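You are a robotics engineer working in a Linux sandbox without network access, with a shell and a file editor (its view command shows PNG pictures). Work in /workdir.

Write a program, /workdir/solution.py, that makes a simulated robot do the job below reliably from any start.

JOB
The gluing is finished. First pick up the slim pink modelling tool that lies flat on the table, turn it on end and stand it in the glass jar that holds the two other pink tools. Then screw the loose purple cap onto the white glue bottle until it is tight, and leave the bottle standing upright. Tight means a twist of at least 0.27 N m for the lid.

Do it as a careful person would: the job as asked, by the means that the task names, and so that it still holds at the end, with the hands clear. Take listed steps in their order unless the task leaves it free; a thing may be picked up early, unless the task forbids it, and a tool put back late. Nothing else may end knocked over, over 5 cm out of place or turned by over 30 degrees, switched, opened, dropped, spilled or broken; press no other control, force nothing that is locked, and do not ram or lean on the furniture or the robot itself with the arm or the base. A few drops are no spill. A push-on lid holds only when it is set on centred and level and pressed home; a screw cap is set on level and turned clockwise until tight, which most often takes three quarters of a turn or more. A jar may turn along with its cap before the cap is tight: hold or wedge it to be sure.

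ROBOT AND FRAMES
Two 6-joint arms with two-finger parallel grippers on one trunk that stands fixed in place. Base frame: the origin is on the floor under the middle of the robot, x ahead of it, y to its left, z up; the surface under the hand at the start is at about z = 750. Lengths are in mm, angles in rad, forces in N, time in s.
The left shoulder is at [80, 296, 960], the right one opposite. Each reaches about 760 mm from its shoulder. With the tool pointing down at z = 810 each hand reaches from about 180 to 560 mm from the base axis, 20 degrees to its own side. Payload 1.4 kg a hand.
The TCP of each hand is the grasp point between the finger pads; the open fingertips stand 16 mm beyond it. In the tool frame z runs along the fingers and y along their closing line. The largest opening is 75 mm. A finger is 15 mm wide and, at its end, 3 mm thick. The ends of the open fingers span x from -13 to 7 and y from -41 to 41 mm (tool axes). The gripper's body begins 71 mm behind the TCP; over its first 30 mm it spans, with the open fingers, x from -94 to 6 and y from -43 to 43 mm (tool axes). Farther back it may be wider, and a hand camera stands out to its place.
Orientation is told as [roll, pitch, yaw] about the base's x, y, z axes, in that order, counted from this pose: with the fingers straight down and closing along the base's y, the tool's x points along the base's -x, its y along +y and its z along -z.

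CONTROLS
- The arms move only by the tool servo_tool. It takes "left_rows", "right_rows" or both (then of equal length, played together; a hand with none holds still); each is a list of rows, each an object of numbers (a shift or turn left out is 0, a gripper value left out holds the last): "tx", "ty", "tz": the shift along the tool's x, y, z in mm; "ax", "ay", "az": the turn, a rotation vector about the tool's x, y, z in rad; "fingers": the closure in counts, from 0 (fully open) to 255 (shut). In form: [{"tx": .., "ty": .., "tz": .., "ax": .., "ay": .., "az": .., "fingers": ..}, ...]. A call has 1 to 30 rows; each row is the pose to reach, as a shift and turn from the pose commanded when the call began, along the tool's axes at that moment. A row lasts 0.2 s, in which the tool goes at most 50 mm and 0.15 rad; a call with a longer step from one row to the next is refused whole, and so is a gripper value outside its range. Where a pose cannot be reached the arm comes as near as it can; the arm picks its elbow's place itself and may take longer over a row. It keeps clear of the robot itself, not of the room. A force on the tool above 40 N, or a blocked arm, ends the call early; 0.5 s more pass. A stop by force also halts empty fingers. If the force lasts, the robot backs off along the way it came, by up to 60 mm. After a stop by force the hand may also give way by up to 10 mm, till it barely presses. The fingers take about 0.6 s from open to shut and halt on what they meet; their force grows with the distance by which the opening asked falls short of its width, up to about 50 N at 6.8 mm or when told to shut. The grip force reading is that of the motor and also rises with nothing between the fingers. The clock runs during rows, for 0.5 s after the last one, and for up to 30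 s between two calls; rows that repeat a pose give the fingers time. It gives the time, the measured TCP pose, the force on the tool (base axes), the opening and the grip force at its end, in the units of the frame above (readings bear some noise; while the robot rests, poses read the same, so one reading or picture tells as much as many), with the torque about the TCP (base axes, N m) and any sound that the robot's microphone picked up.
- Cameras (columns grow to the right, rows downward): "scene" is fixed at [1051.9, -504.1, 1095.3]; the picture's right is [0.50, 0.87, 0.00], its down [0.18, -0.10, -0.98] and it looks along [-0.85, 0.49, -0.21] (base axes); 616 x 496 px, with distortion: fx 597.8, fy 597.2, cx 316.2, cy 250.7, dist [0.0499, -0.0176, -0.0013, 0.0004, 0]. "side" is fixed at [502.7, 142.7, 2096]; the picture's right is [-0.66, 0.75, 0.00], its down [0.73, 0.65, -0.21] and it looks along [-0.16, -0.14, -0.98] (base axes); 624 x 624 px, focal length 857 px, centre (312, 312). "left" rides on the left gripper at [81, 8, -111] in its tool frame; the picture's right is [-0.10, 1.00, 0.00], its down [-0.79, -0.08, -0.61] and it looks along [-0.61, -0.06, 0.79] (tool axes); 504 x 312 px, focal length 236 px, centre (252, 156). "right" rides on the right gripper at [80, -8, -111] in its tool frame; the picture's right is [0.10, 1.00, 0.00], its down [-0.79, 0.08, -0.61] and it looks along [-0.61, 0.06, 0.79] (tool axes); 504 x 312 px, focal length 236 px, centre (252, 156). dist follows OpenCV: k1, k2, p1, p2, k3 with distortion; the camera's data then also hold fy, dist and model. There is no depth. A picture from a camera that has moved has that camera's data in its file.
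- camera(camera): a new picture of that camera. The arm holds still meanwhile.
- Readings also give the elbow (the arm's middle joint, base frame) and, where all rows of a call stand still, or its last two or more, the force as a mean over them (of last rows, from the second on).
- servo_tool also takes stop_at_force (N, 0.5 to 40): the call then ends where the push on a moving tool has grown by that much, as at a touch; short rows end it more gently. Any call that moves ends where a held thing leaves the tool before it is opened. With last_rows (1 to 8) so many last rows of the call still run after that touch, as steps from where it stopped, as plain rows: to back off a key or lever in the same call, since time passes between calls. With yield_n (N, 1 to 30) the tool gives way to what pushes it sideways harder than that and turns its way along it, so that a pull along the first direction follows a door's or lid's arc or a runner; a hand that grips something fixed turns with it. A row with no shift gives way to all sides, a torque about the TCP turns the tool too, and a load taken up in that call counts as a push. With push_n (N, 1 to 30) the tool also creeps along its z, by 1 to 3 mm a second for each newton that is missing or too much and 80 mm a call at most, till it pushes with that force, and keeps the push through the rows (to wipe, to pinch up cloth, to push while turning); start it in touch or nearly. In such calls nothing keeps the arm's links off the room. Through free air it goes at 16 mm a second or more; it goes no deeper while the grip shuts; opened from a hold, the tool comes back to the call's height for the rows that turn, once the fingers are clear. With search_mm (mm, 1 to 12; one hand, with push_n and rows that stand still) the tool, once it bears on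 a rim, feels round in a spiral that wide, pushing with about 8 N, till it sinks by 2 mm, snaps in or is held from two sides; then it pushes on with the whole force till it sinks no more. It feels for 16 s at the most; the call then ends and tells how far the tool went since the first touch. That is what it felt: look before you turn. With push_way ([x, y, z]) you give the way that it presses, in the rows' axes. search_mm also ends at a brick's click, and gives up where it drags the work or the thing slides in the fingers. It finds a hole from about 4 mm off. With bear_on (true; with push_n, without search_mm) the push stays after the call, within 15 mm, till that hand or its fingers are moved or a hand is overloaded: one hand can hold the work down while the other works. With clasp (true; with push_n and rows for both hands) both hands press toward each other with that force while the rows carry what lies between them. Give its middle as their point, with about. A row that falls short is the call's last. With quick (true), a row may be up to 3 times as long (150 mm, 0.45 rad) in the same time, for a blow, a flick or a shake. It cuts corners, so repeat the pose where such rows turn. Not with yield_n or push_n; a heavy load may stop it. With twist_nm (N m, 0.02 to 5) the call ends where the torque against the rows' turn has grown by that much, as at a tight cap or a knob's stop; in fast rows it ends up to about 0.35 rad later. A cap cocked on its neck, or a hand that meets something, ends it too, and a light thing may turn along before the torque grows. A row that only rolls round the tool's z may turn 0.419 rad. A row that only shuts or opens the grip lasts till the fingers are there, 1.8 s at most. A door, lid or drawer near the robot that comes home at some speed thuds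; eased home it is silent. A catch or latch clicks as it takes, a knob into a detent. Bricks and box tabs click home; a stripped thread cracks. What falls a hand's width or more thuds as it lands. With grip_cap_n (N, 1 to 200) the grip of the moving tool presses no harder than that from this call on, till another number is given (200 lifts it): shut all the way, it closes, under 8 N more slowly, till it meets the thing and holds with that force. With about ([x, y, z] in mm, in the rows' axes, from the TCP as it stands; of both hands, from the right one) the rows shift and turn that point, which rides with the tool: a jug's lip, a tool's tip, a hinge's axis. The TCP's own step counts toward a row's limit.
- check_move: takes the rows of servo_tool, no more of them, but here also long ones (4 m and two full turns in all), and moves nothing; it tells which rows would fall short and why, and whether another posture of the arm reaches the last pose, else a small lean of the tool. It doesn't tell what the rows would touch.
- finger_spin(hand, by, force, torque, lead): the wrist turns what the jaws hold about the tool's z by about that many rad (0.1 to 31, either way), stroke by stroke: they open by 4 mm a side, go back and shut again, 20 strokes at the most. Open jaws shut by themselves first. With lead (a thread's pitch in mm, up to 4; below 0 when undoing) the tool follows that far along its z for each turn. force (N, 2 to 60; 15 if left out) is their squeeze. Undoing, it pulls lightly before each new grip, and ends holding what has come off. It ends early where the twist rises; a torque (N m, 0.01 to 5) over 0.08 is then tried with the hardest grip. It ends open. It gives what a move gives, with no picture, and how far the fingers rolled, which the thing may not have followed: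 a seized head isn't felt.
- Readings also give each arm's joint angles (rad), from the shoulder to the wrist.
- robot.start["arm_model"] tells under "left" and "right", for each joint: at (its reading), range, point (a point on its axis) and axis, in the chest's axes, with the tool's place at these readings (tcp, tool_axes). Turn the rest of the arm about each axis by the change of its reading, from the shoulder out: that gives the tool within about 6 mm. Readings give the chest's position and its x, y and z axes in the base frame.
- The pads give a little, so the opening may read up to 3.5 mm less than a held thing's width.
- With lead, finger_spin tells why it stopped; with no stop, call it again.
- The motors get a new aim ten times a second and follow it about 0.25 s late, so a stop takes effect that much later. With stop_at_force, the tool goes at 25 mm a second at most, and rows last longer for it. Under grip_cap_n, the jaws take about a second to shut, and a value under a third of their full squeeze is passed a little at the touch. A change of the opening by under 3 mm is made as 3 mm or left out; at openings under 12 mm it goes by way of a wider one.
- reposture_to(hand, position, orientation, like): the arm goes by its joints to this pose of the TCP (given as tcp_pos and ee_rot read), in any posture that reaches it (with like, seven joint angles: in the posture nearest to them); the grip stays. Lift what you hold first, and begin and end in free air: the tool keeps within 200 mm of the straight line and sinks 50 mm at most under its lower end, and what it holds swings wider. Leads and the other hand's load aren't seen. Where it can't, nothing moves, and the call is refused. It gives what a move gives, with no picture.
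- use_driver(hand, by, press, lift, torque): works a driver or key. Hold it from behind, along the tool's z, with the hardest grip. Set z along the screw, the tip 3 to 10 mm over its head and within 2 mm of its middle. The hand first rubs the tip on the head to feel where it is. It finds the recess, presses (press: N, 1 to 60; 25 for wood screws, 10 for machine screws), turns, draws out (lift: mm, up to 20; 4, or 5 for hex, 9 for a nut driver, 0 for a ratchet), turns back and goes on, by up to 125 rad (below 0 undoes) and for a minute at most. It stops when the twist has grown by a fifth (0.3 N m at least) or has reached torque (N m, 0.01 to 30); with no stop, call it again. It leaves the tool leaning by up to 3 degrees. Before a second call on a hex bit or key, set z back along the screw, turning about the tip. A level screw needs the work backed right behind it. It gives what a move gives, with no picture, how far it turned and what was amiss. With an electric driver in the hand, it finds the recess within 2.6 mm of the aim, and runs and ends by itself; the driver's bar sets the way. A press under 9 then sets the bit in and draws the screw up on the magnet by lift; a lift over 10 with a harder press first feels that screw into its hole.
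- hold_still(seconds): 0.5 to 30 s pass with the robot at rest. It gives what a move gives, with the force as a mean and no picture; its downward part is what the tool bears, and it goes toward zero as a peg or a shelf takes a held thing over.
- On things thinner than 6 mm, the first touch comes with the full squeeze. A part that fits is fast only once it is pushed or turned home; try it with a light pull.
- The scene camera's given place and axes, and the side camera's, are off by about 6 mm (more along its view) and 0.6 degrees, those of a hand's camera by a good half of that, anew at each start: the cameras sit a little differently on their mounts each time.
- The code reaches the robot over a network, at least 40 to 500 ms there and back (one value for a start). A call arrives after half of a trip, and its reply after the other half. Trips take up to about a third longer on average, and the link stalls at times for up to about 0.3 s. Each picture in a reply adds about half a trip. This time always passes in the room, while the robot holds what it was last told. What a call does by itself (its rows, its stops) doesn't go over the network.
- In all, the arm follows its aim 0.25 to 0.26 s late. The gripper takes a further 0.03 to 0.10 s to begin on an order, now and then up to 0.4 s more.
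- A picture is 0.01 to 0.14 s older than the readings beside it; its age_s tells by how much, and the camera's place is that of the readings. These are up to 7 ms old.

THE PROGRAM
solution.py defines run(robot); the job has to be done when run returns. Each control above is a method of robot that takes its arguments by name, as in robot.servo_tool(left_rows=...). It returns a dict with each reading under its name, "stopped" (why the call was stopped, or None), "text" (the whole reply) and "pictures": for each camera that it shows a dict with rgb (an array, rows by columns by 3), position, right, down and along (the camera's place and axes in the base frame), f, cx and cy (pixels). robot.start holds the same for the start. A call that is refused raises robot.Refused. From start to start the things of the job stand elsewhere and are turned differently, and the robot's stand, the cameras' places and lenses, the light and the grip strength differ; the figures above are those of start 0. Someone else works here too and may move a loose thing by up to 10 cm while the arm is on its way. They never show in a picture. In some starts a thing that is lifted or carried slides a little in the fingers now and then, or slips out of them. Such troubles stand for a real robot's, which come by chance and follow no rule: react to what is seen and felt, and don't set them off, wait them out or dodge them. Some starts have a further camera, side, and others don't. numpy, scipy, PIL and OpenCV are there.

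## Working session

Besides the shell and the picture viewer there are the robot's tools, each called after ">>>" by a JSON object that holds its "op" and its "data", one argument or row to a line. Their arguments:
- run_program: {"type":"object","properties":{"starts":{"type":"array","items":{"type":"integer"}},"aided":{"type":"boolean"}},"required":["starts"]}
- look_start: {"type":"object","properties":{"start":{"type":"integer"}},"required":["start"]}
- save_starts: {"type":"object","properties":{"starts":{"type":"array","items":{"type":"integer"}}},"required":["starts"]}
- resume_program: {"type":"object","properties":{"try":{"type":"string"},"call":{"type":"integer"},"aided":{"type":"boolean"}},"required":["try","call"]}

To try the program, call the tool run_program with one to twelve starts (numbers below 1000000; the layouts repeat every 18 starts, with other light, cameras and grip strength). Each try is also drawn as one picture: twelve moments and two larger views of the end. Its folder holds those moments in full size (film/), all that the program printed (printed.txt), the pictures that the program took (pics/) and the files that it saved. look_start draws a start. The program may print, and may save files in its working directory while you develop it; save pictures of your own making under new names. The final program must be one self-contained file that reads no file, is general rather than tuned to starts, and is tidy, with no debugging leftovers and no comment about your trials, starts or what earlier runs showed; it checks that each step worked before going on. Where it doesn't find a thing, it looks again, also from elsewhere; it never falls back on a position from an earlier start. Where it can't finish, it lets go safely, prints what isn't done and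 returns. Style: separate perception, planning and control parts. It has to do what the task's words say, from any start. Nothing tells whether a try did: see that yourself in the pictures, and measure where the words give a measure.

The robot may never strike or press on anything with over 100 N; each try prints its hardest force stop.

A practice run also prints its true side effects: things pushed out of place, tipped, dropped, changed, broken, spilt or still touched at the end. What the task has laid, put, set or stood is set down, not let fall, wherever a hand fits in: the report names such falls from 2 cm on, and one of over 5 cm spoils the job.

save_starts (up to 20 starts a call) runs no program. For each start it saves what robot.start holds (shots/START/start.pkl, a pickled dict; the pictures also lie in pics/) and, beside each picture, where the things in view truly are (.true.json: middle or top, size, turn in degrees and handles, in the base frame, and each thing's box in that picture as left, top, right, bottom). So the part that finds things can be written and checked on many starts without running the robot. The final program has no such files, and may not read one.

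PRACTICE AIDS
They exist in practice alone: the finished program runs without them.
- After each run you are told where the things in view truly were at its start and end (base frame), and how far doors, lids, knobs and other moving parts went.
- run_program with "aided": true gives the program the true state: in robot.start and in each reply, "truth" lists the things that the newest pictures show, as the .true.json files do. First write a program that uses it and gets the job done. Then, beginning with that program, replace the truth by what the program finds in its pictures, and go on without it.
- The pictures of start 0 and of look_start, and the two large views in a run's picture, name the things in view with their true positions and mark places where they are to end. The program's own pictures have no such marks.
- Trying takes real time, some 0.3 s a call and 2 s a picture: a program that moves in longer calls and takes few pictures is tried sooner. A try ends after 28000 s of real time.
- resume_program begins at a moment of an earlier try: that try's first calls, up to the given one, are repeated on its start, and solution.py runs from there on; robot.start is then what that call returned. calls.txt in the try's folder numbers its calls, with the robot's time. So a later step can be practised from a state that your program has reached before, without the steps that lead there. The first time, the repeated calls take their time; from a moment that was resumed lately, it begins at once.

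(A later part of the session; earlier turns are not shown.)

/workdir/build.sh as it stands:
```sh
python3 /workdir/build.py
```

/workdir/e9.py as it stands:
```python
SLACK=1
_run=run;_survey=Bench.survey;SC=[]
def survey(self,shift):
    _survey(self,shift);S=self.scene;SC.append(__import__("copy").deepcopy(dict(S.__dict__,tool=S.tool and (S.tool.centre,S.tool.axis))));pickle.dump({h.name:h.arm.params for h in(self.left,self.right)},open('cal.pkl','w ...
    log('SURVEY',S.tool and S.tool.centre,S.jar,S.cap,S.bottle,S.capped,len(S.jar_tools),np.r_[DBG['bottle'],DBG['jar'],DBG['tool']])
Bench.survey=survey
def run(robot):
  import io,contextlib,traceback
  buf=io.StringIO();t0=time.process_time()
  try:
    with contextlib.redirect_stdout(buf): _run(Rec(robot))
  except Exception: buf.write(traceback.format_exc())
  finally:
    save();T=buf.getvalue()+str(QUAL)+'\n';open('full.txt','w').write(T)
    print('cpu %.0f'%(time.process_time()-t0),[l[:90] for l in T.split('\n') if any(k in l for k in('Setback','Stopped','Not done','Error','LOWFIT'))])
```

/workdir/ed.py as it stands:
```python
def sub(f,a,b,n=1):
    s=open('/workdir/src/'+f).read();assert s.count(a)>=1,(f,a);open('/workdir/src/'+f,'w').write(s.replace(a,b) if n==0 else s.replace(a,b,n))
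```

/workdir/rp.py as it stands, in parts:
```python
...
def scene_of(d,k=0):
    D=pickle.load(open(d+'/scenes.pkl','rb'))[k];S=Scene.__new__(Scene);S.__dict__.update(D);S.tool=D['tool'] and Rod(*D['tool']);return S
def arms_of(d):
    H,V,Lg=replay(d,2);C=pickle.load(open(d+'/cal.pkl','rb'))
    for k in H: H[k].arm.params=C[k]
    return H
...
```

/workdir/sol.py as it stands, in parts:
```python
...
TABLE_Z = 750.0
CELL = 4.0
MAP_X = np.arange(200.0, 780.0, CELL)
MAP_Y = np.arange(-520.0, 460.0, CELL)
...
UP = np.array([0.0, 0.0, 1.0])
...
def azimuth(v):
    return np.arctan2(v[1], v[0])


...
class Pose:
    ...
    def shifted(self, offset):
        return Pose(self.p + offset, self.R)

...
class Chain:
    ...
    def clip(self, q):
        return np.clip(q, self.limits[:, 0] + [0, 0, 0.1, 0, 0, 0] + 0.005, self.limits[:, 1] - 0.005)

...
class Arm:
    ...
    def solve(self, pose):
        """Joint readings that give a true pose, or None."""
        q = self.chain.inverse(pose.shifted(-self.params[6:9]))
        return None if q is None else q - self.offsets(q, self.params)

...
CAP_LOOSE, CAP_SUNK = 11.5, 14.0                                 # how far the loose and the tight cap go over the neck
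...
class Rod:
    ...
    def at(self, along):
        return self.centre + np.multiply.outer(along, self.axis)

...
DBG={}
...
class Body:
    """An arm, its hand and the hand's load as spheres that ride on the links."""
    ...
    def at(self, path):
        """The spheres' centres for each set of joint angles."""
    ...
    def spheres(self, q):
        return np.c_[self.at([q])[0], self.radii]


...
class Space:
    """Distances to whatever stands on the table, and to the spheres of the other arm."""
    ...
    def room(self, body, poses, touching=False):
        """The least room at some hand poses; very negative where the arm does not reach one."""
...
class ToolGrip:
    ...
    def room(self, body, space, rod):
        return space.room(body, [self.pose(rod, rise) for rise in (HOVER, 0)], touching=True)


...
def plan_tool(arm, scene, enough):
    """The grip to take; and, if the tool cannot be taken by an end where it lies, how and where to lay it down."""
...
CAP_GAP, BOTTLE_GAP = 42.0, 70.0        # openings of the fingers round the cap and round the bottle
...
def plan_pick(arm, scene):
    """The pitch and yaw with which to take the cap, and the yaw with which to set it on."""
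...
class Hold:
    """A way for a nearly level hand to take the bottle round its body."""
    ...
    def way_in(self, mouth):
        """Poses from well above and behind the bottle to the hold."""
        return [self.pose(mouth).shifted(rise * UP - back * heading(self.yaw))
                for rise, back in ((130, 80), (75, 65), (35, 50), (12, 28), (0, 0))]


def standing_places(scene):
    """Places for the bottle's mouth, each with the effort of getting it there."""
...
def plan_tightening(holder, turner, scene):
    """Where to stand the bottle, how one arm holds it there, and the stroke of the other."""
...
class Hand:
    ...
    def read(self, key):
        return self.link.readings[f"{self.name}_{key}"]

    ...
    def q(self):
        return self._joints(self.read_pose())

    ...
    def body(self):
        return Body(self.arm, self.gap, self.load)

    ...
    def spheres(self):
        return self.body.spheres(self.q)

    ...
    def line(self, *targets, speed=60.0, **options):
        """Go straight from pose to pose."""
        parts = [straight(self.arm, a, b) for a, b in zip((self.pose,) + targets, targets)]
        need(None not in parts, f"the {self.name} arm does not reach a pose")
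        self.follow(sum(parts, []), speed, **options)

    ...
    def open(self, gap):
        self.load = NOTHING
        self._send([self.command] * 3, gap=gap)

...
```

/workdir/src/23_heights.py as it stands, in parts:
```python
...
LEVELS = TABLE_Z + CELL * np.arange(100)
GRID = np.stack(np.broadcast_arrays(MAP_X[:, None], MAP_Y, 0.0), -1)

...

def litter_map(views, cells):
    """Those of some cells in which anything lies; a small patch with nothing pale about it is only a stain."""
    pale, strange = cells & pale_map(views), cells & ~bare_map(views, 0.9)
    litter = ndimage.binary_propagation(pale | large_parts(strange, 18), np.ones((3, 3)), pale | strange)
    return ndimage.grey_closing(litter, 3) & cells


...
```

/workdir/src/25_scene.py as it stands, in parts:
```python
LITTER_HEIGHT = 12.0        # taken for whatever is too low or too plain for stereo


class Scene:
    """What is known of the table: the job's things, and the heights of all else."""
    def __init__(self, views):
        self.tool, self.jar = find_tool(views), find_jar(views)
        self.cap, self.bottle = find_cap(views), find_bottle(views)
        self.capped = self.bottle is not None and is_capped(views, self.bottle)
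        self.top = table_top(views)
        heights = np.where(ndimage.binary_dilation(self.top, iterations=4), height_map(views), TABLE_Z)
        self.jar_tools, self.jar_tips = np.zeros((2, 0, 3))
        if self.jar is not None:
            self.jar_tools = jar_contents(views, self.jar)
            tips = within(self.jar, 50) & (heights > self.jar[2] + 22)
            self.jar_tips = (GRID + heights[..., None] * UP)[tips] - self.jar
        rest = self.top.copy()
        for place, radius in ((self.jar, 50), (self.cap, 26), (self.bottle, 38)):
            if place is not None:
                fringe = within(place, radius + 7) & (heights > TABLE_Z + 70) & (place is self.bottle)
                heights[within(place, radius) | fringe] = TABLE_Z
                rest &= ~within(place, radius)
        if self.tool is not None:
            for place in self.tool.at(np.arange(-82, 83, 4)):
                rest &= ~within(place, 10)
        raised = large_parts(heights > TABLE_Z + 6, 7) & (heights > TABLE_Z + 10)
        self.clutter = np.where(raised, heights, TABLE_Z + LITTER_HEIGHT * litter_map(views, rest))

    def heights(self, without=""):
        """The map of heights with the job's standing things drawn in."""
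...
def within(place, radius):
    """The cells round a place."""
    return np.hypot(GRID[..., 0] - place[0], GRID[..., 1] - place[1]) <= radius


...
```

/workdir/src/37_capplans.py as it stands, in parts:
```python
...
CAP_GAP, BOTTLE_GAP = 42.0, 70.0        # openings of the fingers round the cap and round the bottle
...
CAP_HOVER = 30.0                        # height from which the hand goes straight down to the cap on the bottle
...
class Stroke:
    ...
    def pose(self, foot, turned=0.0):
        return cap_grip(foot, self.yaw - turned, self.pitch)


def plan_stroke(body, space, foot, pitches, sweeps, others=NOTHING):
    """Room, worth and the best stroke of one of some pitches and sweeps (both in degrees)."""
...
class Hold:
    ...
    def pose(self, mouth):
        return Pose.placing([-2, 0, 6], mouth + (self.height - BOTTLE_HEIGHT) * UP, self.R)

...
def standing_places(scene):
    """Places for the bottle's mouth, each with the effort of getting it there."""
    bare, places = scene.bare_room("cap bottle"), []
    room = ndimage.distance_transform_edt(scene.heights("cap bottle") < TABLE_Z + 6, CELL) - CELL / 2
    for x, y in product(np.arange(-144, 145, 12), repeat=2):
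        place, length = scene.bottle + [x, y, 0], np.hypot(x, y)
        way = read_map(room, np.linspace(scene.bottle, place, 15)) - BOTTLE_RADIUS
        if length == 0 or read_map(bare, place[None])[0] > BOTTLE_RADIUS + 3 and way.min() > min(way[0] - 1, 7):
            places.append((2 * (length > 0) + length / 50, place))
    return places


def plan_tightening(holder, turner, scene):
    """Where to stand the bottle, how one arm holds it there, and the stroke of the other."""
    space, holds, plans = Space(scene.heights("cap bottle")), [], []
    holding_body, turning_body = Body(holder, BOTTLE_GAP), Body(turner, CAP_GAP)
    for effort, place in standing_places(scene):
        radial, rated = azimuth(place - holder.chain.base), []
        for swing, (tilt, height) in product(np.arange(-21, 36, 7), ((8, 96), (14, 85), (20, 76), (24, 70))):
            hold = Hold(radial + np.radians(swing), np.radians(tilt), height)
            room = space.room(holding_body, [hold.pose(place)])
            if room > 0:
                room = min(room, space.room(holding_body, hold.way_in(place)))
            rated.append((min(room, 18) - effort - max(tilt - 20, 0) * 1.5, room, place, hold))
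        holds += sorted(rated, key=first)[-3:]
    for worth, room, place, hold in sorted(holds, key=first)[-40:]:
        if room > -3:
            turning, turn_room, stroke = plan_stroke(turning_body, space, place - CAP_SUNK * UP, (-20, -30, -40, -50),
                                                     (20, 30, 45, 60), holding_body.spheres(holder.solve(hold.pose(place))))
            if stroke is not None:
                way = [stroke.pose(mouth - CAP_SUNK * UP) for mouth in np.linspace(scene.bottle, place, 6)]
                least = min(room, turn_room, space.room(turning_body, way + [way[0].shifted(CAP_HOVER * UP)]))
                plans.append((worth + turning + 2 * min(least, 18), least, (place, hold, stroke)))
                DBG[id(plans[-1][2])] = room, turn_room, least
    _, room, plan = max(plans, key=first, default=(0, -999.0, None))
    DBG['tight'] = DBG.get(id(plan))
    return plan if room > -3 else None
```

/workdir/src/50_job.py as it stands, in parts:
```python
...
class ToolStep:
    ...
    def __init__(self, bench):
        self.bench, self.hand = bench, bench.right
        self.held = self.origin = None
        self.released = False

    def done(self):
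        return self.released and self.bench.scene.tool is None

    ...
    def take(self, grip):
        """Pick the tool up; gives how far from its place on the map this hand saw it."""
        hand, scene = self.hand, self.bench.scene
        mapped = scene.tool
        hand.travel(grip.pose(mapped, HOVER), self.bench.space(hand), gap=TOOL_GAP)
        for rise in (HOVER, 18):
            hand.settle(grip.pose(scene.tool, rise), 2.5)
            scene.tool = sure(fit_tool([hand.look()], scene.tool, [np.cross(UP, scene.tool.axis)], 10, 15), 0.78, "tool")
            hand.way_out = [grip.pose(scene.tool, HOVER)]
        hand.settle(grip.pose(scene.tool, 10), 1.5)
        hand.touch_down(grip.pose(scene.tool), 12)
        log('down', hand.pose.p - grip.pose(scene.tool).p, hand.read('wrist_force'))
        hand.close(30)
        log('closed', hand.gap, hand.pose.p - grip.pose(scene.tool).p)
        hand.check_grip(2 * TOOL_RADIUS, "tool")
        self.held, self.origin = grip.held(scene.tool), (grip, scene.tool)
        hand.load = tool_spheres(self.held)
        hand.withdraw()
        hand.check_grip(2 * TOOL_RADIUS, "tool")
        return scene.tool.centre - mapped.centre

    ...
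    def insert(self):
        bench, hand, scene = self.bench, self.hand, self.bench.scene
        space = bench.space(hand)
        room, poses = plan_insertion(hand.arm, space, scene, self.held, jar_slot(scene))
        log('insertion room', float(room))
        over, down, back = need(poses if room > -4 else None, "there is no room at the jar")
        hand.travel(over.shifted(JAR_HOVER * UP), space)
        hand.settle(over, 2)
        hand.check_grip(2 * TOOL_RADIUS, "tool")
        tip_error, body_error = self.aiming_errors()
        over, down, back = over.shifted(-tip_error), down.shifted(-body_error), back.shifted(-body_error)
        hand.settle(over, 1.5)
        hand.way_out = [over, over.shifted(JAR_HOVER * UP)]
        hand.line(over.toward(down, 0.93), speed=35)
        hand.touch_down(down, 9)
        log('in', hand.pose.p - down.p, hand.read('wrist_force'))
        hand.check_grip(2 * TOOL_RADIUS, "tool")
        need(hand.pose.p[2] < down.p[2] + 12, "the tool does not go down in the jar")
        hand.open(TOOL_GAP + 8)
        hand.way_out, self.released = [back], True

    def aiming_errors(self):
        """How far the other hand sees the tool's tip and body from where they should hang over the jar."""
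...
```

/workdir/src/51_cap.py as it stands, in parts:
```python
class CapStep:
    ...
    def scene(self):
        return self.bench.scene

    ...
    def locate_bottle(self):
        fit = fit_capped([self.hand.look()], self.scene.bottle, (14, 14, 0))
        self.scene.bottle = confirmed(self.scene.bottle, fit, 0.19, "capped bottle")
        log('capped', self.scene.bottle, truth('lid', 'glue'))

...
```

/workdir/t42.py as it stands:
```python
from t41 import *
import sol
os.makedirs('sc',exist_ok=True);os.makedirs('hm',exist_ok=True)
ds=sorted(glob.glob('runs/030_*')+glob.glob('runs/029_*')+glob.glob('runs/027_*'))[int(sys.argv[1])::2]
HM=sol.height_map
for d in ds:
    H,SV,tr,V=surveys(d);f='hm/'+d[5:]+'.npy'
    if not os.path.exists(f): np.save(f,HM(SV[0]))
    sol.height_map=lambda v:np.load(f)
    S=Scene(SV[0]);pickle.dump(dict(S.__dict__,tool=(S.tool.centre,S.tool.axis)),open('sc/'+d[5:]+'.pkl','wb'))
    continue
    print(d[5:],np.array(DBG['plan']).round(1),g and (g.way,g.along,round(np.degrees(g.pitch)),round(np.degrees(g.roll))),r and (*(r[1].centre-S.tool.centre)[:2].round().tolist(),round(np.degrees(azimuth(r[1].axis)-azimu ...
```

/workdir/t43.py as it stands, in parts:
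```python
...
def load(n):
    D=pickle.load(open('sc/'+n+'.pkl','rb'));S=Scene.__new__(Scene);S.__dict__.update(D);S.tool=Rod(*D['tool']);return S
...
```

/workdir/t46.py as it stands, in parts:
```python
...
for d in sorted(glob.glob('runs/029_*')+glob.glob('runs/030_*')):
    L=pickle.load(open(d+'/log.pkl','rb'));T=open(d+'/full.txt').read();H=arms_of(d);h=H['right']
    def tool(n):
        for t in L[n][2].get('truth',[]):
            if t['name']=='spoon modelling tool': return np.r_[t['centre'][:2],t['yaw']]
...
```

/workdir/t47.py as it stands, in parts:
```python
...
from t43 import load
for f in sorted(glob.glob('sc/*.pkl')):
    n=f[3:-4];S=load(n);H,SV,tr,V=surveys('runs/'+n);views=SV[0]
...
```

```bash
cd /workdir && cat > /tmp/edit.py <<'EOF'
import sys;sys.path.insert(0,'/workdir')
from ed import sub
sub('25_scene.py','(heights > TABLE_Z + 10)','(heights > TABLE_Z + LITTER_HEIGHT)')
sub('50_job.py','10, 15), 0.78, "tool")','10, 15), 0.85, "tool")')
sub('51_cap.py','fit, 0.19, "capped bottle"','fit, 0.13, "capped bottle"')
sub('50_job.py','''        self.released = False

    def done(self):
        return self.released and self.bench.scene.tool is None''','''        self.at_jar = False              # whether the tool was still in the fingers over the jar's mouth

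    def done(self):
        return self.at_jar and self.bench.scene.tool is None''')
sub('50_job.py','self.released = False','self.at_jar = False')
sub('50_job.py','hand.way_out, self.released = [back], True','hand.way_out = [back]')
sub('50_job.py','''        tip_error, body_error = self.aiming_errors()''','''        self.at_jar = True
        tip_error, body_error = self.aiming_errors()''')
EOF
python3 /tmp/edit.py; sh build.sh
cat > t48.py <<'E'
from t43 import *
import glob,copy
for f in sorted(glob.glob('sc/*.pkl'))[int(sys.argv[1])::2]:
    n=f[3:-4];S=load(n);H=arms_of('runs/'+n);A={k:v.arm for k,v in H.items()};T=open('runs/'+n+'/full.txt').read().split('\n')
    g,r=plan_tool(A['right'],S,6);P=np.array(DBG['plan']).round(1)
    p=plan_pick(A['left'],S);S.cap=None;q=plan_tightening(A['right'],A['left'],S)
    old=lambda k:([l for l in T if k in l]+[''])[0].split(k)[-1].replace('  ',' ')
    print(n[4:],P[2:],np.degrees(p).round(),old(' pick '),'|',q and (q[0]-S.bottle)[:2].round(),np.array(DBG['tight'] or 0).round(),old(' tighten ').split('] [')[:2],flush=True)
E
(for k in 0 1; do (OMP_NUM_THREADS=1 python3 t42.py $k > /tmp/o$k 2>&1) & done; wait; cat /tmp/o0 /tmp/o1;  for k in 0 1; do (OMP_NUM_THREADS=1 python3 t48.py $k > /tmp/o$k 2>&1) & done; wait; cat /tmp/o0 /tmp/o1 | sed 's/  */ /g')
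```

```text
start21 [5.9 8.8 6.5] [ -20. -105. 105.] [ -20. -100. 105.] | [ 0. -120.] [12. 14. 12.] ['[ 0. -96. 0.', '14.8 14. 14. ']
start23 [1.9 7.6 9.4] [ -20. -110. 105.] [ -20. -110. 105.] | [ -12. -144.] [7. 7. 6.] ['[ 0. -108. 0.', '14. 14.5 14. ']
start26 [4.5 8. 6.4] [-10. -95. -90.] [ -20. -105. 115.] | [ 12. -108.] [ 7. 15. 7.] ['[ -12. -108. 0.', '12.7 14. 12.7']
start33 [ 3. 8.8 11.2] [ 0. -80. -140.] [ -20. -120. 100.] | [ -12. -120.] [13. 12. 12.] ['[-24. -72. 0.', '12.4 14.8 12.4']
start100 [3. 4.2 5.8] [ -20. -105. 110.] [ -20. -105. 110.] | [ -24. -120.] [10. 9. 9.] ['[-36. -96. 0.', '11.2 10.6 10.6']
start102 [3.5 7.6 5.1] [ -20. -105. 105.] [ -20. -105. 105.] | [ -12. -132.] [15. 13. 13.] ['[-12. -84. 0.', '15.2 13.7 13.7']
start104 [4.3 5.4 4.8] [ -20. -105. 110.] [ -20. -105. 110.] | [ -36. -120.] [10. 16. 10.] ['[-36. -84. 0.', '11.4 12.7 11.4']
start106 [3.5 5.9 8.1] [ -20. -110. 110.] [ -20. -110. 110.] | [ -12. -120.] [13. 14. 13.] ['[-24. -84. 0.', '15.8 14.8 14.8']
start108 [6. 8.8 8.1] [-10. -95. -90.] [-10. -95. -90.] | [ -24. -144.] [12. 12. 12.] ['[ -12. -120. 0.', '17.2 13.8 13.8']
start112 [2.7 8.3 2. ] [-10. -95. -95.] [ -20. -105. 110.] | [ -36. -144.] [ 8. 13. 8.] ['[ -12. -108. 0.', '10.6 14.6 10.6']
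start105 [ 5.3 9.5 10.5] [ 0. -85. -140.] [ 0. -85. -140.] | [ -12. -120.] [12. 12. 12.] ['[-12. -84. 0.', '19.7 16.7 16.7']
start111 [4.1 6.8 8.9] [ -20. -100. 105.] [ -20. -105. 105.] | [ -12. -132.] [16. 14. 14.] ['[-12. -96. 0.', '13. 13.1 13. ']
start115 [6. 6.8 6.9] [ 0. -85. -85.] [ -20. -105. 110.] | [0. 0.] [ 1. 17. 1.] ['[ -24. -120. 0.', ' 8.8 14.4 8.8']
start117 [4.3 5.9 6.9] [ -10. -100. -125.] [-10. -95. -70.] | [ 36. -96.] [ 7. 16. 7.] ['[ 0. -108. 0.', '11.9 14.5 11.9']
start22 [3.8 6.3 5.3] [-10. -95. -95.] [-10. -95. -95.] | [ -36. -144.] [10. 13. 10.] ['[ -24. -108. 0.', '18.4 14.5 14.5']
start25 [4.1 8.8 9.3] [ 0. -90. -90.] [ 0. -90. -90.] | [ -24. -144.] [ 9. 14. 9.] ['[ -60. -132. 0.', '13. 12.5 12.5']
start28 [ 2.1 8.6 11.2] [ -20. -105. 110.] [ -20. -105. 110.] | [ -24. -108.] [ 9. 12. 9.] ['[-36. -96. 0.', '11.1 9.3 9.3']
start8 [5.3 7.9 5.5] [-10. -95. -90.] [ -20. -105. 115.] | [ 12. -96.] [ 5. 16. 5.] ['[ -24. -108. 0.', '12.1 14. 12.1']
start101 [ 5.1 9. 10.5] [ -20. -95. -110.] [ 0. -85. -90.] | [-24. -48.] [ 6. 12. 6.] ['[-36. -60. 0.', '17.5 13.7 13.7']
start103 [ 5. 8.4 10.3] [ 0. -85. -85.] [ 0. -80. -80.] | [ -36. -108.] [10. 13. 10.] ['[-24. -60. 0.', '12.3 14.3 12.3']
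start105 [4. 7.6 9. ] [ 0. -80. -145.] [ 0. -75. 70.] | [ -12. -120.] [11. 12. 11.] ['[-24. -84. 0.', '16.7 14.7 14.7']
start107 [5.3 7.6 7.3] [ -20. -105. 105.] [ -20. -105. 105.] | [ -12. -144.] [15. 13. 13.] ['[ -12. -108. 0.', '12.3 13.8 12.3']
start109 [2.6 6.3 6.6] [ 10. -80. -20.] [-30. -95. 60.] | [ -12. -108.] [12. 14. 12.] ['[ 0. -60. 0.', '21.9 14.6 14.6']
start113 [1. 1. 5.4] [ -10. -100. -130.] [ -20. -110. 105.] | [ 12. -84.] [ 1. 18. 1.] ['[-12. -84. 0.', '5.5 8.3 5.5']
start110 [2.9 5.9 7.2] [ -20. -105. 110.] [ -20. -105. 110.] | [ -12. -120.] [12. 15. 12.] ['[-12. -84. 0.', '13.1 14.6 13.1']
start114 [ 5.7 5.8 10.5] [ -20. -105. 115.] | [ 0. -132.] [11. 14. 11.] ['']
start116 [5.2 8.8 4.8] [ -10. -100. -90.] [ -20. -105. 115.] | [ -24. -144.] [ 6. 16. 6.] ['[ -24. -108. 0.', ' 8.6 13.9 8.6']
start118 [4.9 7.1 6.6] [ -20. -105. 110.] [ -20. -100. 110.] | [ -24. -108.] [11. 12. 11.] ['[-36. -96. 0.', '11. 10.4 10.4']
```

```bash
cd /workdir && cat > /tmp/edit.py <<'EOF'
import sys;sys.path.insert(0,'/workdir')
from ed import sub
sub('23_heights.py','''def litter_map(views, cells):
    """Those of some cells in which anything lies; a small patch with nothing pale about it is only a stain."""
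''','''def litter_heights(views, cells):
    """Heights for what lies in some cells, too low for stereo: about half its width.

    A small patch with nothing pale about it is only a stain.
    """
''')
sub('23_heights.py','''    return ndimage.grey_closing(litter, 3) & cells
''','''    widths = ndimage.maximum_filter(ndimage.distance_transform_edt(litter, CELL), 5)
    return TABLE_Z + np.minimum(widths - 1, LITTER_HEIGHT) * (ndimage.grey_closing(litter, 3) & cells)
''')
sub('23_heights.py','GRID = np.stack','LITTER_HEIGHT = 12.0                                             # stereo misses what is lower than this\nGRID = np.stack')
sub('25_scene.py','''LITTER_HEIGHT = 12.0        # taken for whatever is too low or too plain for stereo


''','')
sub('25_scene.py','TABLE_Z + LITTER_HEIGHT * litter_map(views, rest))','litter_heights(views, rest))')
EOF
python3 /tmp/edit.py; sh build.sh
(for k in 0 1; do (OMP_NUM_THREADS=1 python3 t42.py $k > /tmp/o$k 2>&1) & done; wait; cat /tmp/o0 /tmp/o1)
cat > t49.py <<'E'
from t43 import *
ims=[]
for n in sys.argv[1:]:
    S=load(n);h=S.heights('cap bottle');I=cv2.applyColorMap((np.sqrt((h-750)/240)*255).clip(0,255).astype(np.uint8),cv2.COLORMAP_TURBO);I[h<751]=(255,255,255);I[~S.top&(h<751)]=200
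    z=5;I=cv2.resize(I,None,fx=z,fy=z,interpolation=cv2.INTER_NEAREST);px=lambda p:(int(((p[1]-MAP_Y[0])/4+.5)*z),int(((p[0]-MAP_X[0])/4+.5)*z))
    cv2.line(I,px(S.tool.at(-81)),px(S.tool.at(81)),(255,0,255),1);cv2.circle(I,px(S.bottle),34,0,1);cv2.circle(I,px(S.cap),19,0,1)
    x,y=px(S.tool.centre);ims.append(I[y-290:y+130,max(x-200,0):max(x-200,0)+700])
cv2.imwrite('v/a.png',np.vstack([np.hstack(ims[i:i+2]) for i in range(0,len(ims),2)]))
E
OMP_NUM_THREADS=1 python3 t49.py 029_start113 030_start115 027_start8 029_start101
```

```text
(no output)
```

View /workdir/v/a.png

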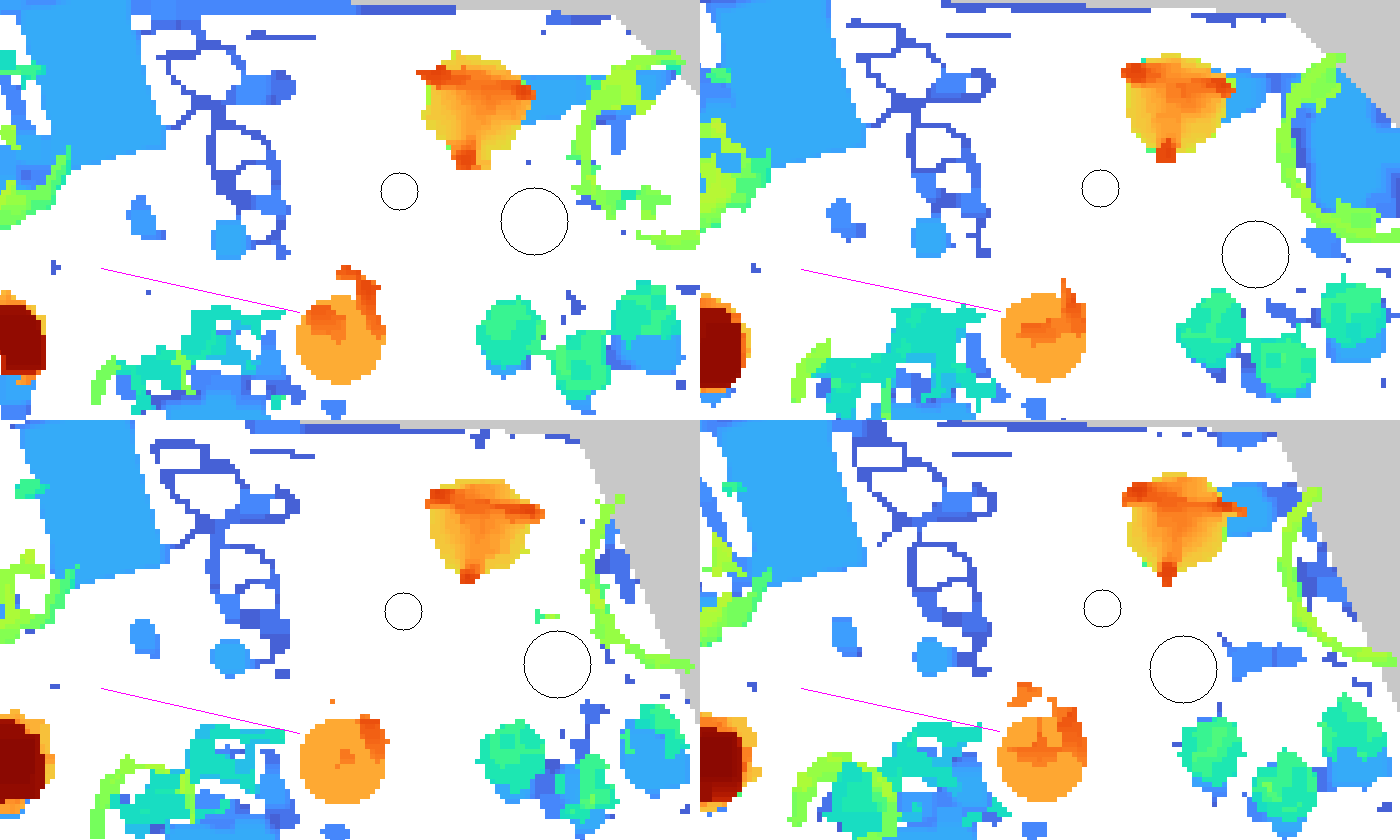

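```bash
cd /workdir && cat > /tmp/edit.py <<'EOF'
import sys;sys.path.insert(0,'/workdir')
from ed import sub
sub('25_scene.py','rest &= ~within(place, 10)','rest &= ~within(place, 12.5)')
sub('37_capplans.py','scene.heights("cap bottle") < TABLE_Z + 6','scene.heights("cap bottle") < TABLE_Z + LITTER_HEIGHT')
EOF
python3 /tmp/edit.py; sh build.sh
(for k in 0 1; do (OMP_NUM_THREADS=1 python3 t42.py $k > /tmp/o$k 2>&1) & done; wait; cat /tmp/o0 /tmp/o1;  for k in 0 1; do (OMP_NUM_THREADS=1 python3 t48.py $k > /tmp/o$k 2>&1) & done; wait; cat /tmp/o0 /tmp/o1 | sed 's/  */ /g')
```

```text
start21 [ 6.6 7.4 10.5] [ -20. -105. 105.] [ -20. -100. 105.] | [ 0. -84.] [14. 15. 14.] ['[ 0. -96. 0.', '14.8 14. 14. ']
start23 [ 2.9 3.4 10.3] [ -20. -110. 105.] [ -20. -110. 105.] | [ 12. -96.] [ 6. 16. 6.] ['[ 0. -108. 0.', '14. 14.5 14. ']
start26 [ 4.6 8. 10.5] [ -20. -105. 115.] [ -20. -105. 115.] | [ -24. -144.] [14. 13. 13.] ['[ -12. -108. 0.', '12.7 14. 12.7']
start33 [5.4 8.8 9. ] [ 0. -80. -140.] [ -20. -120. 100.] | [-24. -72.] [14. 14. 14.] ['[-24. -72. 0.', '12.4 14.8 12.4']
start100 [ 4.6 7.6 10.1] [ -20. -105. 110.] [ -20. -105. 110.] | [ -36. -108.] [15. 7. 7.] ['[-36. -96. 0.', '11.2 10.6 10.6']
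start102 [ 6.4 7.6 10.2] [ -20. -105. 105.] [ -20. -105. 105.] | [ -12. -144.] [15. 14. 14.] ['[-12. -84. 0.', '15.2 13.7 13.7']
start104 [ 6.4 7.8 10.4] [ -20. -105. 110.] [ -20. -105. 110.] | [-24. -72.] [14. 14. 14.] ['[-36. -84. 0.', '11.4 12.7 11.4']
start106 [5.5 8.3 9.2] [ -20. -110. 110.] [ -20. -110. 110.] | [ -24. -108.] [16. 14. 14.] ['[-24. -84. 0.', '15.8 14.8 14.8']
start108 [6.2 8.8 9.7] [-10. -95. -90.] [-10. -95. -90.] | [ -12. -120.] [16. 14. 14.] ['[ -12. -120. 0.', '17.2 13.8 13.8']
start112 [2.7 8.8 3.3] [ -20. -105. -95.] [ -20. -105. 110.] | [ -36. -144.] [13. 13. 13.] ['[ -12. -108. 0.', '10.6 14.6 10.6']
start105 [ 6.3 9.1 10.5] [ 0. -85. -140.] [ 0. -85. -140.] | [-12. -72.] [14. 15. 14.] ['[-12. -84. 0.', '19.7 16.7 16.7']
start111 [ 6.2 8.8 11.2] [ -20. -100. 105.] [ -20. -105. 105.] | [ 0. -96.] [16. 15. 15.] ['[-12. -96. 0.', '13. 13.1 13. ']
start115 [6.3 7.6 8.7] [ -20. -105. 110.] [ -20. -105. 110.] | [ -60. -144.] [13. 11. 10.] ['[ -24. -120. 0.', ' 8.8 14.4 8.8']
start117 [4.3 6.2 7.7] [ -20. -105. 115.] [-10. -95. -70.] | [ 0. -120.] [16. 14. 13.] ['[ 0. -108. 0.', '11.9 14.5 11.9']
start22 [4. 8.8 4.7] [ -20. -105. -95.] [-10. -95. -95.] | [ -24. -108.] [14. 15. 14.] ['[ -24. -108. 0.', '18.4 14.5 14.5']
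start25 [ 5.9 8.8 10.5] [ 0. -90. -90.] [ 0. -90. -90.] | [ -24. -120.] [13. 14. 13.] ['[ -60. -132. 0.', '13. 12.5 12.5']
start28 [ 2.4 8.6 11.2] [ -20. -105. 110.] [ -20. -105. 110.] | [ -24. -108.] [12. 12. 12.] ['[-36. -96. 0.', '11.1 9.3 9.3']
start8 [6.1 7.9 7.1] [ -20. -105. 115.] [ -20. -105. 115.] | [ 12. -108.] [ 7. 15. 7.] ['[ -24. -108. 0.', '12.1 14. 12.1']
start101 [ 5.7 9. 10.5] [ -20. -95. -110.] [ 0. -85. -90.] | [ -36. -120.] [18. 4. 4.] ['[-36. -60. 0.', '17.5 13.7 13.7']
start103 [ 5.6 8.4 10.5] [ 0. -85. -85.] [ 0. -80. -80.] | [ -48. -108.] [18. 14. 14.] ['[-24. -60. 0.', '12.3 14.3 12.3']
start105 [4.8 5.6 7.7] [ 0. -80. -145.] [ 0. -75. 70.] | [-24. -72.] [15. 14. 14.] ['[-24. -84. 0.', '16.7 14.7 14.7']
start107 [ 5.9 7.4 11. ] [ -20. -105. 105.] [ -20. -105. 105.] | [ -12. -132.] [17. 14. 14.] ['[ -12. -108. 0.', '12.3 13.8 12.3']
start109 [ 2.6 8.8 12. ] [ -30. -120. 95.] [-30. -95. 60.] | [ 0. -60.] [16. 15. 15.] ['[ 0. -60. 0.', '21.9 14.6 14.6']
start113 [ 1. 8.8 10.8] [ -10. -100. -130.] [ -20. -110. 105.] | [ 0. -96.] [ 5. 14. 5.] ['[-12. -84. 0.', '5.5 8.3 5.5']
start110 [ 3.9 7.6 10.8] [ -20. -105. 110.] [ -20. -105. 110.] | [ -12. -120.] [15. 15. 15.] ['[-12. -84. 0.', '13.1 14.6 13.1']
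start114 [ 6.8 7.2 11.2] [ -20. -105. 115.] | [ 0. -108.] [15. 14. 14.] ['']
start116 [6.4 8.8 7.8] [ -10. -100. -90.] [ -20. -105. 115.] | [ -24. -108.] [11. 12. 11.] ['[ -24. -108. 0.', ' 8.6 13.9 8.6']
start118 [7.7 9.1 8.9] [ -20. -105. 110.] [ -20. -100. 110.] | [ -24. -108.] [14. 12. 12.] ['[-36. -96. 0.', '11. 10.4 10.4']
```

```bash
cd /workdir && cat > t50.py <<'E'
from t43 import *
for n in sys.argv[1:]:
  for tag,S in (('new',load(n)),('old',scene_of('runs/'+n))):
    A={k:v.arm for k,v in arms_of('runs/'+n).items()};S.cap=None
    if tag=='old': S.top=S.bare;S.clutter[S.clutter<761]=750
    space=Space(S.heights('cap bottle'));hb=Body(A['right'],BOTTLE_GAP);rows=[];P=standing_places(S)
    for effort,place in P:
        radial=azimuth(place-A['right'].chain.base);best=(-99,)
        for swing,(tilt,height) in product(np.arange(-21,36,7),((8,96),(14,85),(20,76),(24,70))):
            hold=Hold(radial+np.radians(swing),np.radians(tilt),height);r=space.room(hb,hold.way_in(place));best=max(best,(round(r),int(swing),tilt))
        rows.append((*best,*(place-S.bottle)[:2].astype(int).tolist()))
    t=time.process_time();q=plan_tightening(A['right'],A['left'],S)
    print(n,tag,len(P),sorted(rows)[::-1][:12],(q[0]-S.bottle)[:2],np.array(DBG['tight']).round(),round(time.process_time()-t))
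E
OMP_NUM_THREADS=1 python3 t50.py 029_start101 027_start23 027_start8 029_start113
```

```text
029_start101 new 70 [(23, 7, 24, -60, -96), (23, -7, 24, -72, -108), (23, -7, 24, -84, -108), (23, -7, 24, -84, -120), (23, -7, 24, -96, -108), (23, -7, 24, -96, -120), (23, -7, 24, -108, -108), (23, -7, 24, -108, -120), (23, -7, 24, -120, -120), (23, -14, 24, -60, -108), (23, -14, 24, -60, -120), (23, -14, 24, -72, -132)] [ -36. -120.] [18.  4.  4.] 7
029_start101 old 69 [(23, 35, 24, -72, -108), (23, 35, 24, -84, -96), (23, 35, 24, -84, -108), (23, 35, 24, -96, -96), (23, 35, 24, -96, -108), (23, 35, 24, -96, -120), (23, 35, 24, -108, -108), (23, 35, 24, -108, -120), (23, 35, 24, -120, -120), (23, 28, 24, -60, -120), (23, 28, 24, -72, -96), (23, 28, 24, -72, -120)] [ -48. -120.] [19. 13. 13.] 7
027_start23 new 43 [(19, -7, 24, -12, -144), (17, -14, 24, 0, -144), (16, -7, 20, -12, -132), (15, 7, 24, -12, -120), (11, 14, 20, -12, -108), (9, 0, 24, 0, -120), (9, -14, 14, 0, -132), (8, 7, 20, 0, -108), (7, 21, 20, -12, -96), (6, 14, 14, 0, -96), (6, 14, 8, 0, -84), (6, 7, 8, 12, -96)] [ 12. -96.] [ 6. 16.  6.] 5
027_start23 old 51 [(21, -7, 24, -12, -144), (18, 7, 24, -12, -120), (17, -14, 24, 0, -144), (16, -7, 20, -12, -132), (14, 14, 20, -12, -108), (10, 21, 14, -12, -96), (10, 7, 14, 0, -108), (10, 0, 14, 0, -120), (9, -14, 14, 0, -132), (8, 14, 14, 0, -96), (6, 14, 8, 0, -84), (6, 7, 8, 12, -96)] [   0. -108.] [10. 11. 10.] 5
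027_start8 new 11 [(7, -7, 14, 12, -108), (5, 0, 8, 12, -96), (4, 7, 8, 12, -84), (4, -7, 8, 24, -96), (3, -21, 8, 12, -120), (1, -14, 14, 24, -108), (-2, 35, 24, 0, 0), (-2, 28, 24, 12, -12), (-2, 28, 24, 12, -60), (-2, 28, 20, 12, -48), (-2, 21, 24, 12, -72)] [  12. -108.] [ 7. 15.  7.] 4
027_start8 old 15 [(8, 28, 24, 24, 12), (8, 28, 14, 24, 24), (7, -7, 14, 12, -108), (5, 0, 8, 12, -96), (4, 7, 8, 12, -84), (4, -7, 8, 24, -96), (3, -21, 8, 12, -120), (1, -14, 14, 24, -108), (-1, 35, 24, 12, 12), (-1, 28, 24, 12, 0), (-2, 35, 24, 0, 0), (-2, 28, 24, 12, -12)] [24. 12.] [ 8. 16.  8.] 5
029_start113 new 47 [(15, 7, 24, -12, -144), (15, -14, 24, 0, -144), (13, -7, 24, -12, -132), (12, 0, 24, -12, -120), (9, 7, 24, -12, -108), (8, -14, 24, 0, -132), (7, 7, 20, 0, -108), (5, 14, 14, 0, -96), (5, 0, 24, 0, -120), (3, 14, 14, 0, -84), (3, 7, 8, 12, -96), (2, -7, 24, 12, -108)] [  0. -96.] [ 5. 14.  5.] 4
029_start113 old 51 [(17, 0, 24, -12, -144), (17, -14, 24, 0, -144), (15, 7, 24, -12, -120), (14, 0, 24, -12, -132), (13, 14, 20, -12, -108), (8, 7, 20, 0, -108), (8, -14, 24, 0, -132), (6, 14, 14, 0, -96), (5, 0, 20, 0, -120), (3, 14, 14, 0, -84), (3, 7, 8, 12, -96), (2, 0, 14, 12, -108)] [ -12. -108.] [13.  7.  7.] 4
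```

```bash
cd /workdir && cat > /tmp/edit.py <<'EOF'
import sys;sys.path.insert(0,'/workdir')
from ed import sub
s=open('src/37_capplans.py').read();a=s.index('def plan_tightening')
open('src/37_capplans.py','w').write(s[:a]+'''def best_holds(body, space, scene):
    """The best holds on the bottle at any of its places, as (worth, room, place, hold)."""
    holds = []
    for effort, place in standing_places(scene):
        radial, rated = azimuth(place - body.arm.chain.base), []
        for swing, (tilt, height) in product(np.arange(-21, 36, 7), ((8, 96), (14, 85), (20, 76), (24, 70))):
            hold = Hold(radial + np.radians(swing), np.radians(tilt), height)
            room = space.room(body, [hold.pose(place)])
            if room > 0:
                room = min(room, space.room(body, hold.way_in(place)))
            if room > -3:
                rated.append((min(room, 18) - effort - max(tilt - 20, 0) * 1.5, room, place, hold))
        holds += sorted(rated, key=first)[-3:]
    return sorted(holds, key=first)[-120:]


def plan_tightening(holder, turner, scene):
    """Where to stand the bottle, how one arm holds it there, and the stroke of the other."""
    space, plans = Space(scene.heights("cap bottle")), []
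    holding_body, turning_body = Body(holder, BOTTLE_GAP), Body(turner, CAP_GAP)
    for worth, room, place, hold in best_holds(holding_body, space, scene):
        others = holding_body.spheres(holder.solve(hold.pose(place)))
        turning, turn_room, stroke = plan_stroke(turning_body, space, place - CAP_SUNK * UP,
                                                 (-20, -30, -40, -50), (20, 30, 45, 60), others)
        if stroke is not None:
            way = [stroke.pose(mouth - CAP_SUNK * UP) for mouth in np.linspace(scene.bottle, place, 6)]
            least = min(room, turn_room, space.room(turning_body, way + [way[0].shifted(CAP_HOVER * UP)]))
            plans.append((worth + turning + 2 * min(least, 18), least, (place, hold, stroke)))
            DBG[id(plans[-1][2])] = room, turn_room, least
    _, room, plan = max(plans, key=first, default=(0, -999.0, None))
    DBG['tight'] = DBG.get(id(plan))
    return plan if room > -3 else None
''')
sub('37_capplans.py','np.arange(-144, 145, 12)','np.arange(-144, 145, 8)')
EOF
python3 /tmp/edit.py; sh build.sh
cat > t48.py <<'E'
from t43 import *
import glob,copy
for f in sorted(glob.glob('sc/*.pkl'))[int(sys.argv[1])::2]:
    n=f[3:-4];S=load(n);H=arms_of('runs/'+n);A={k:v.arm for k,v in H.items()};S.bottle[2]=897;t=time.process_time()
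    S.cap=None;q=plan_tightening(A['right'],A['left'],S)
    print(n[4:],q and (q[0]-S.bottle)[:2].round(),np.array(DBG['tight'] or 0).round(),np.degrees([q[2].pitch,q[2].sweep]),round(time.process_time()-t),flush=True)
E
(for k in 0 1; do (OMP_NUM_THREADS=1 python3 t48.py $k > /tmp/o$k 2>&1) & done; wait; cat /tmp/o0 /tmp/o1 | sed 's/  */ /g')
```

```text
start21 [ -8. -88.] [10. 12. 10.] [-20. 30.] 17
start23 [ -8. -96.] [7. 7. 7.] [-20. 20.] 14
start26 [ -16. -112.] [ 9. 13. 9.] [-30. 30.] 17
start33 [ -16. -104.] [10. 14. 10.] [-20. 20.] 16
start100 [-24. -72.] [ 9. 12. 9.] [-20. 20.] 16
start102 [ -8. -88.] [10. 14. 10.] [-20. 20.] 15
start104 [-32. -80.] [11. 11. 11.] [-20. 20.] 18
start106 [ -16. -104.] [10. 11. 10.] [-20. 30.] 18
start108 [ -16. -120.] [10. 15. 10.] [-30. 30.] 18
start112 [ -32. -112.] [ 9. 14. 9.] [-30. 20.] 18
start105 [ -16. -104.] [11. 14. 11.] [-20. 20.] 15
start111 [ -8. -88.] [10. 13. 10.] [-20. 30.] 16
start115 [ -48. -128.] [ 8. 10. 8.] [-20. 20.] 17
start117 [ 0. -120.] [10. 14. 10.] [-30. 30.] 18
start22 [ -24. -120.] [10. 15. 10.] [-30. 30.] 19
start25 [ -32. -144.] [11. 14. 11.] [-30. 20.] 16
start28 [ -24. -112.] [10. 10. 10.] [-20. 20.] 17
start8 [ 16. -88.] [ 3. 17. 3.] [-40. 20.] 9
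start101 [ -40. -112.] [12. 5. 5.] [-20. 30.] 19
start103 [-48. -88.] [11. 12. 11.] [-20. 20.] 20
start105 [ -16. -104.] [11. 14. 11.] [-20. 20.] 15
start107 [ -8. -104.] [11. 13. 11.] [-20. 30.] 17
start109 [ 0. -64.] [11. 15. 11.] [-30. 30.] 21
start113 [ -16. -136.] [8. 5. 5.] [-20. 20.] 14
start110 [ -8. -88.] [ 9. 15. 9.] [-30. 30.] 17
start114 [ 8. -112.] [ 9. 14. 9.] [-30. 30.] 17
start116 [ -24. -112.] [ 9. 14. 9.] [-20. 20.] 17
start118 [-24. -88.] [ 9. 14. 9.] [-20. 20.] 17
```

```bash
cd /workdir && sh build.sh && cat sol.py dev.py e9.py > solution.py && wc -l sol.py final.py
```

```text
  2070 sol.py
  2035 final.py
  4105 total
```

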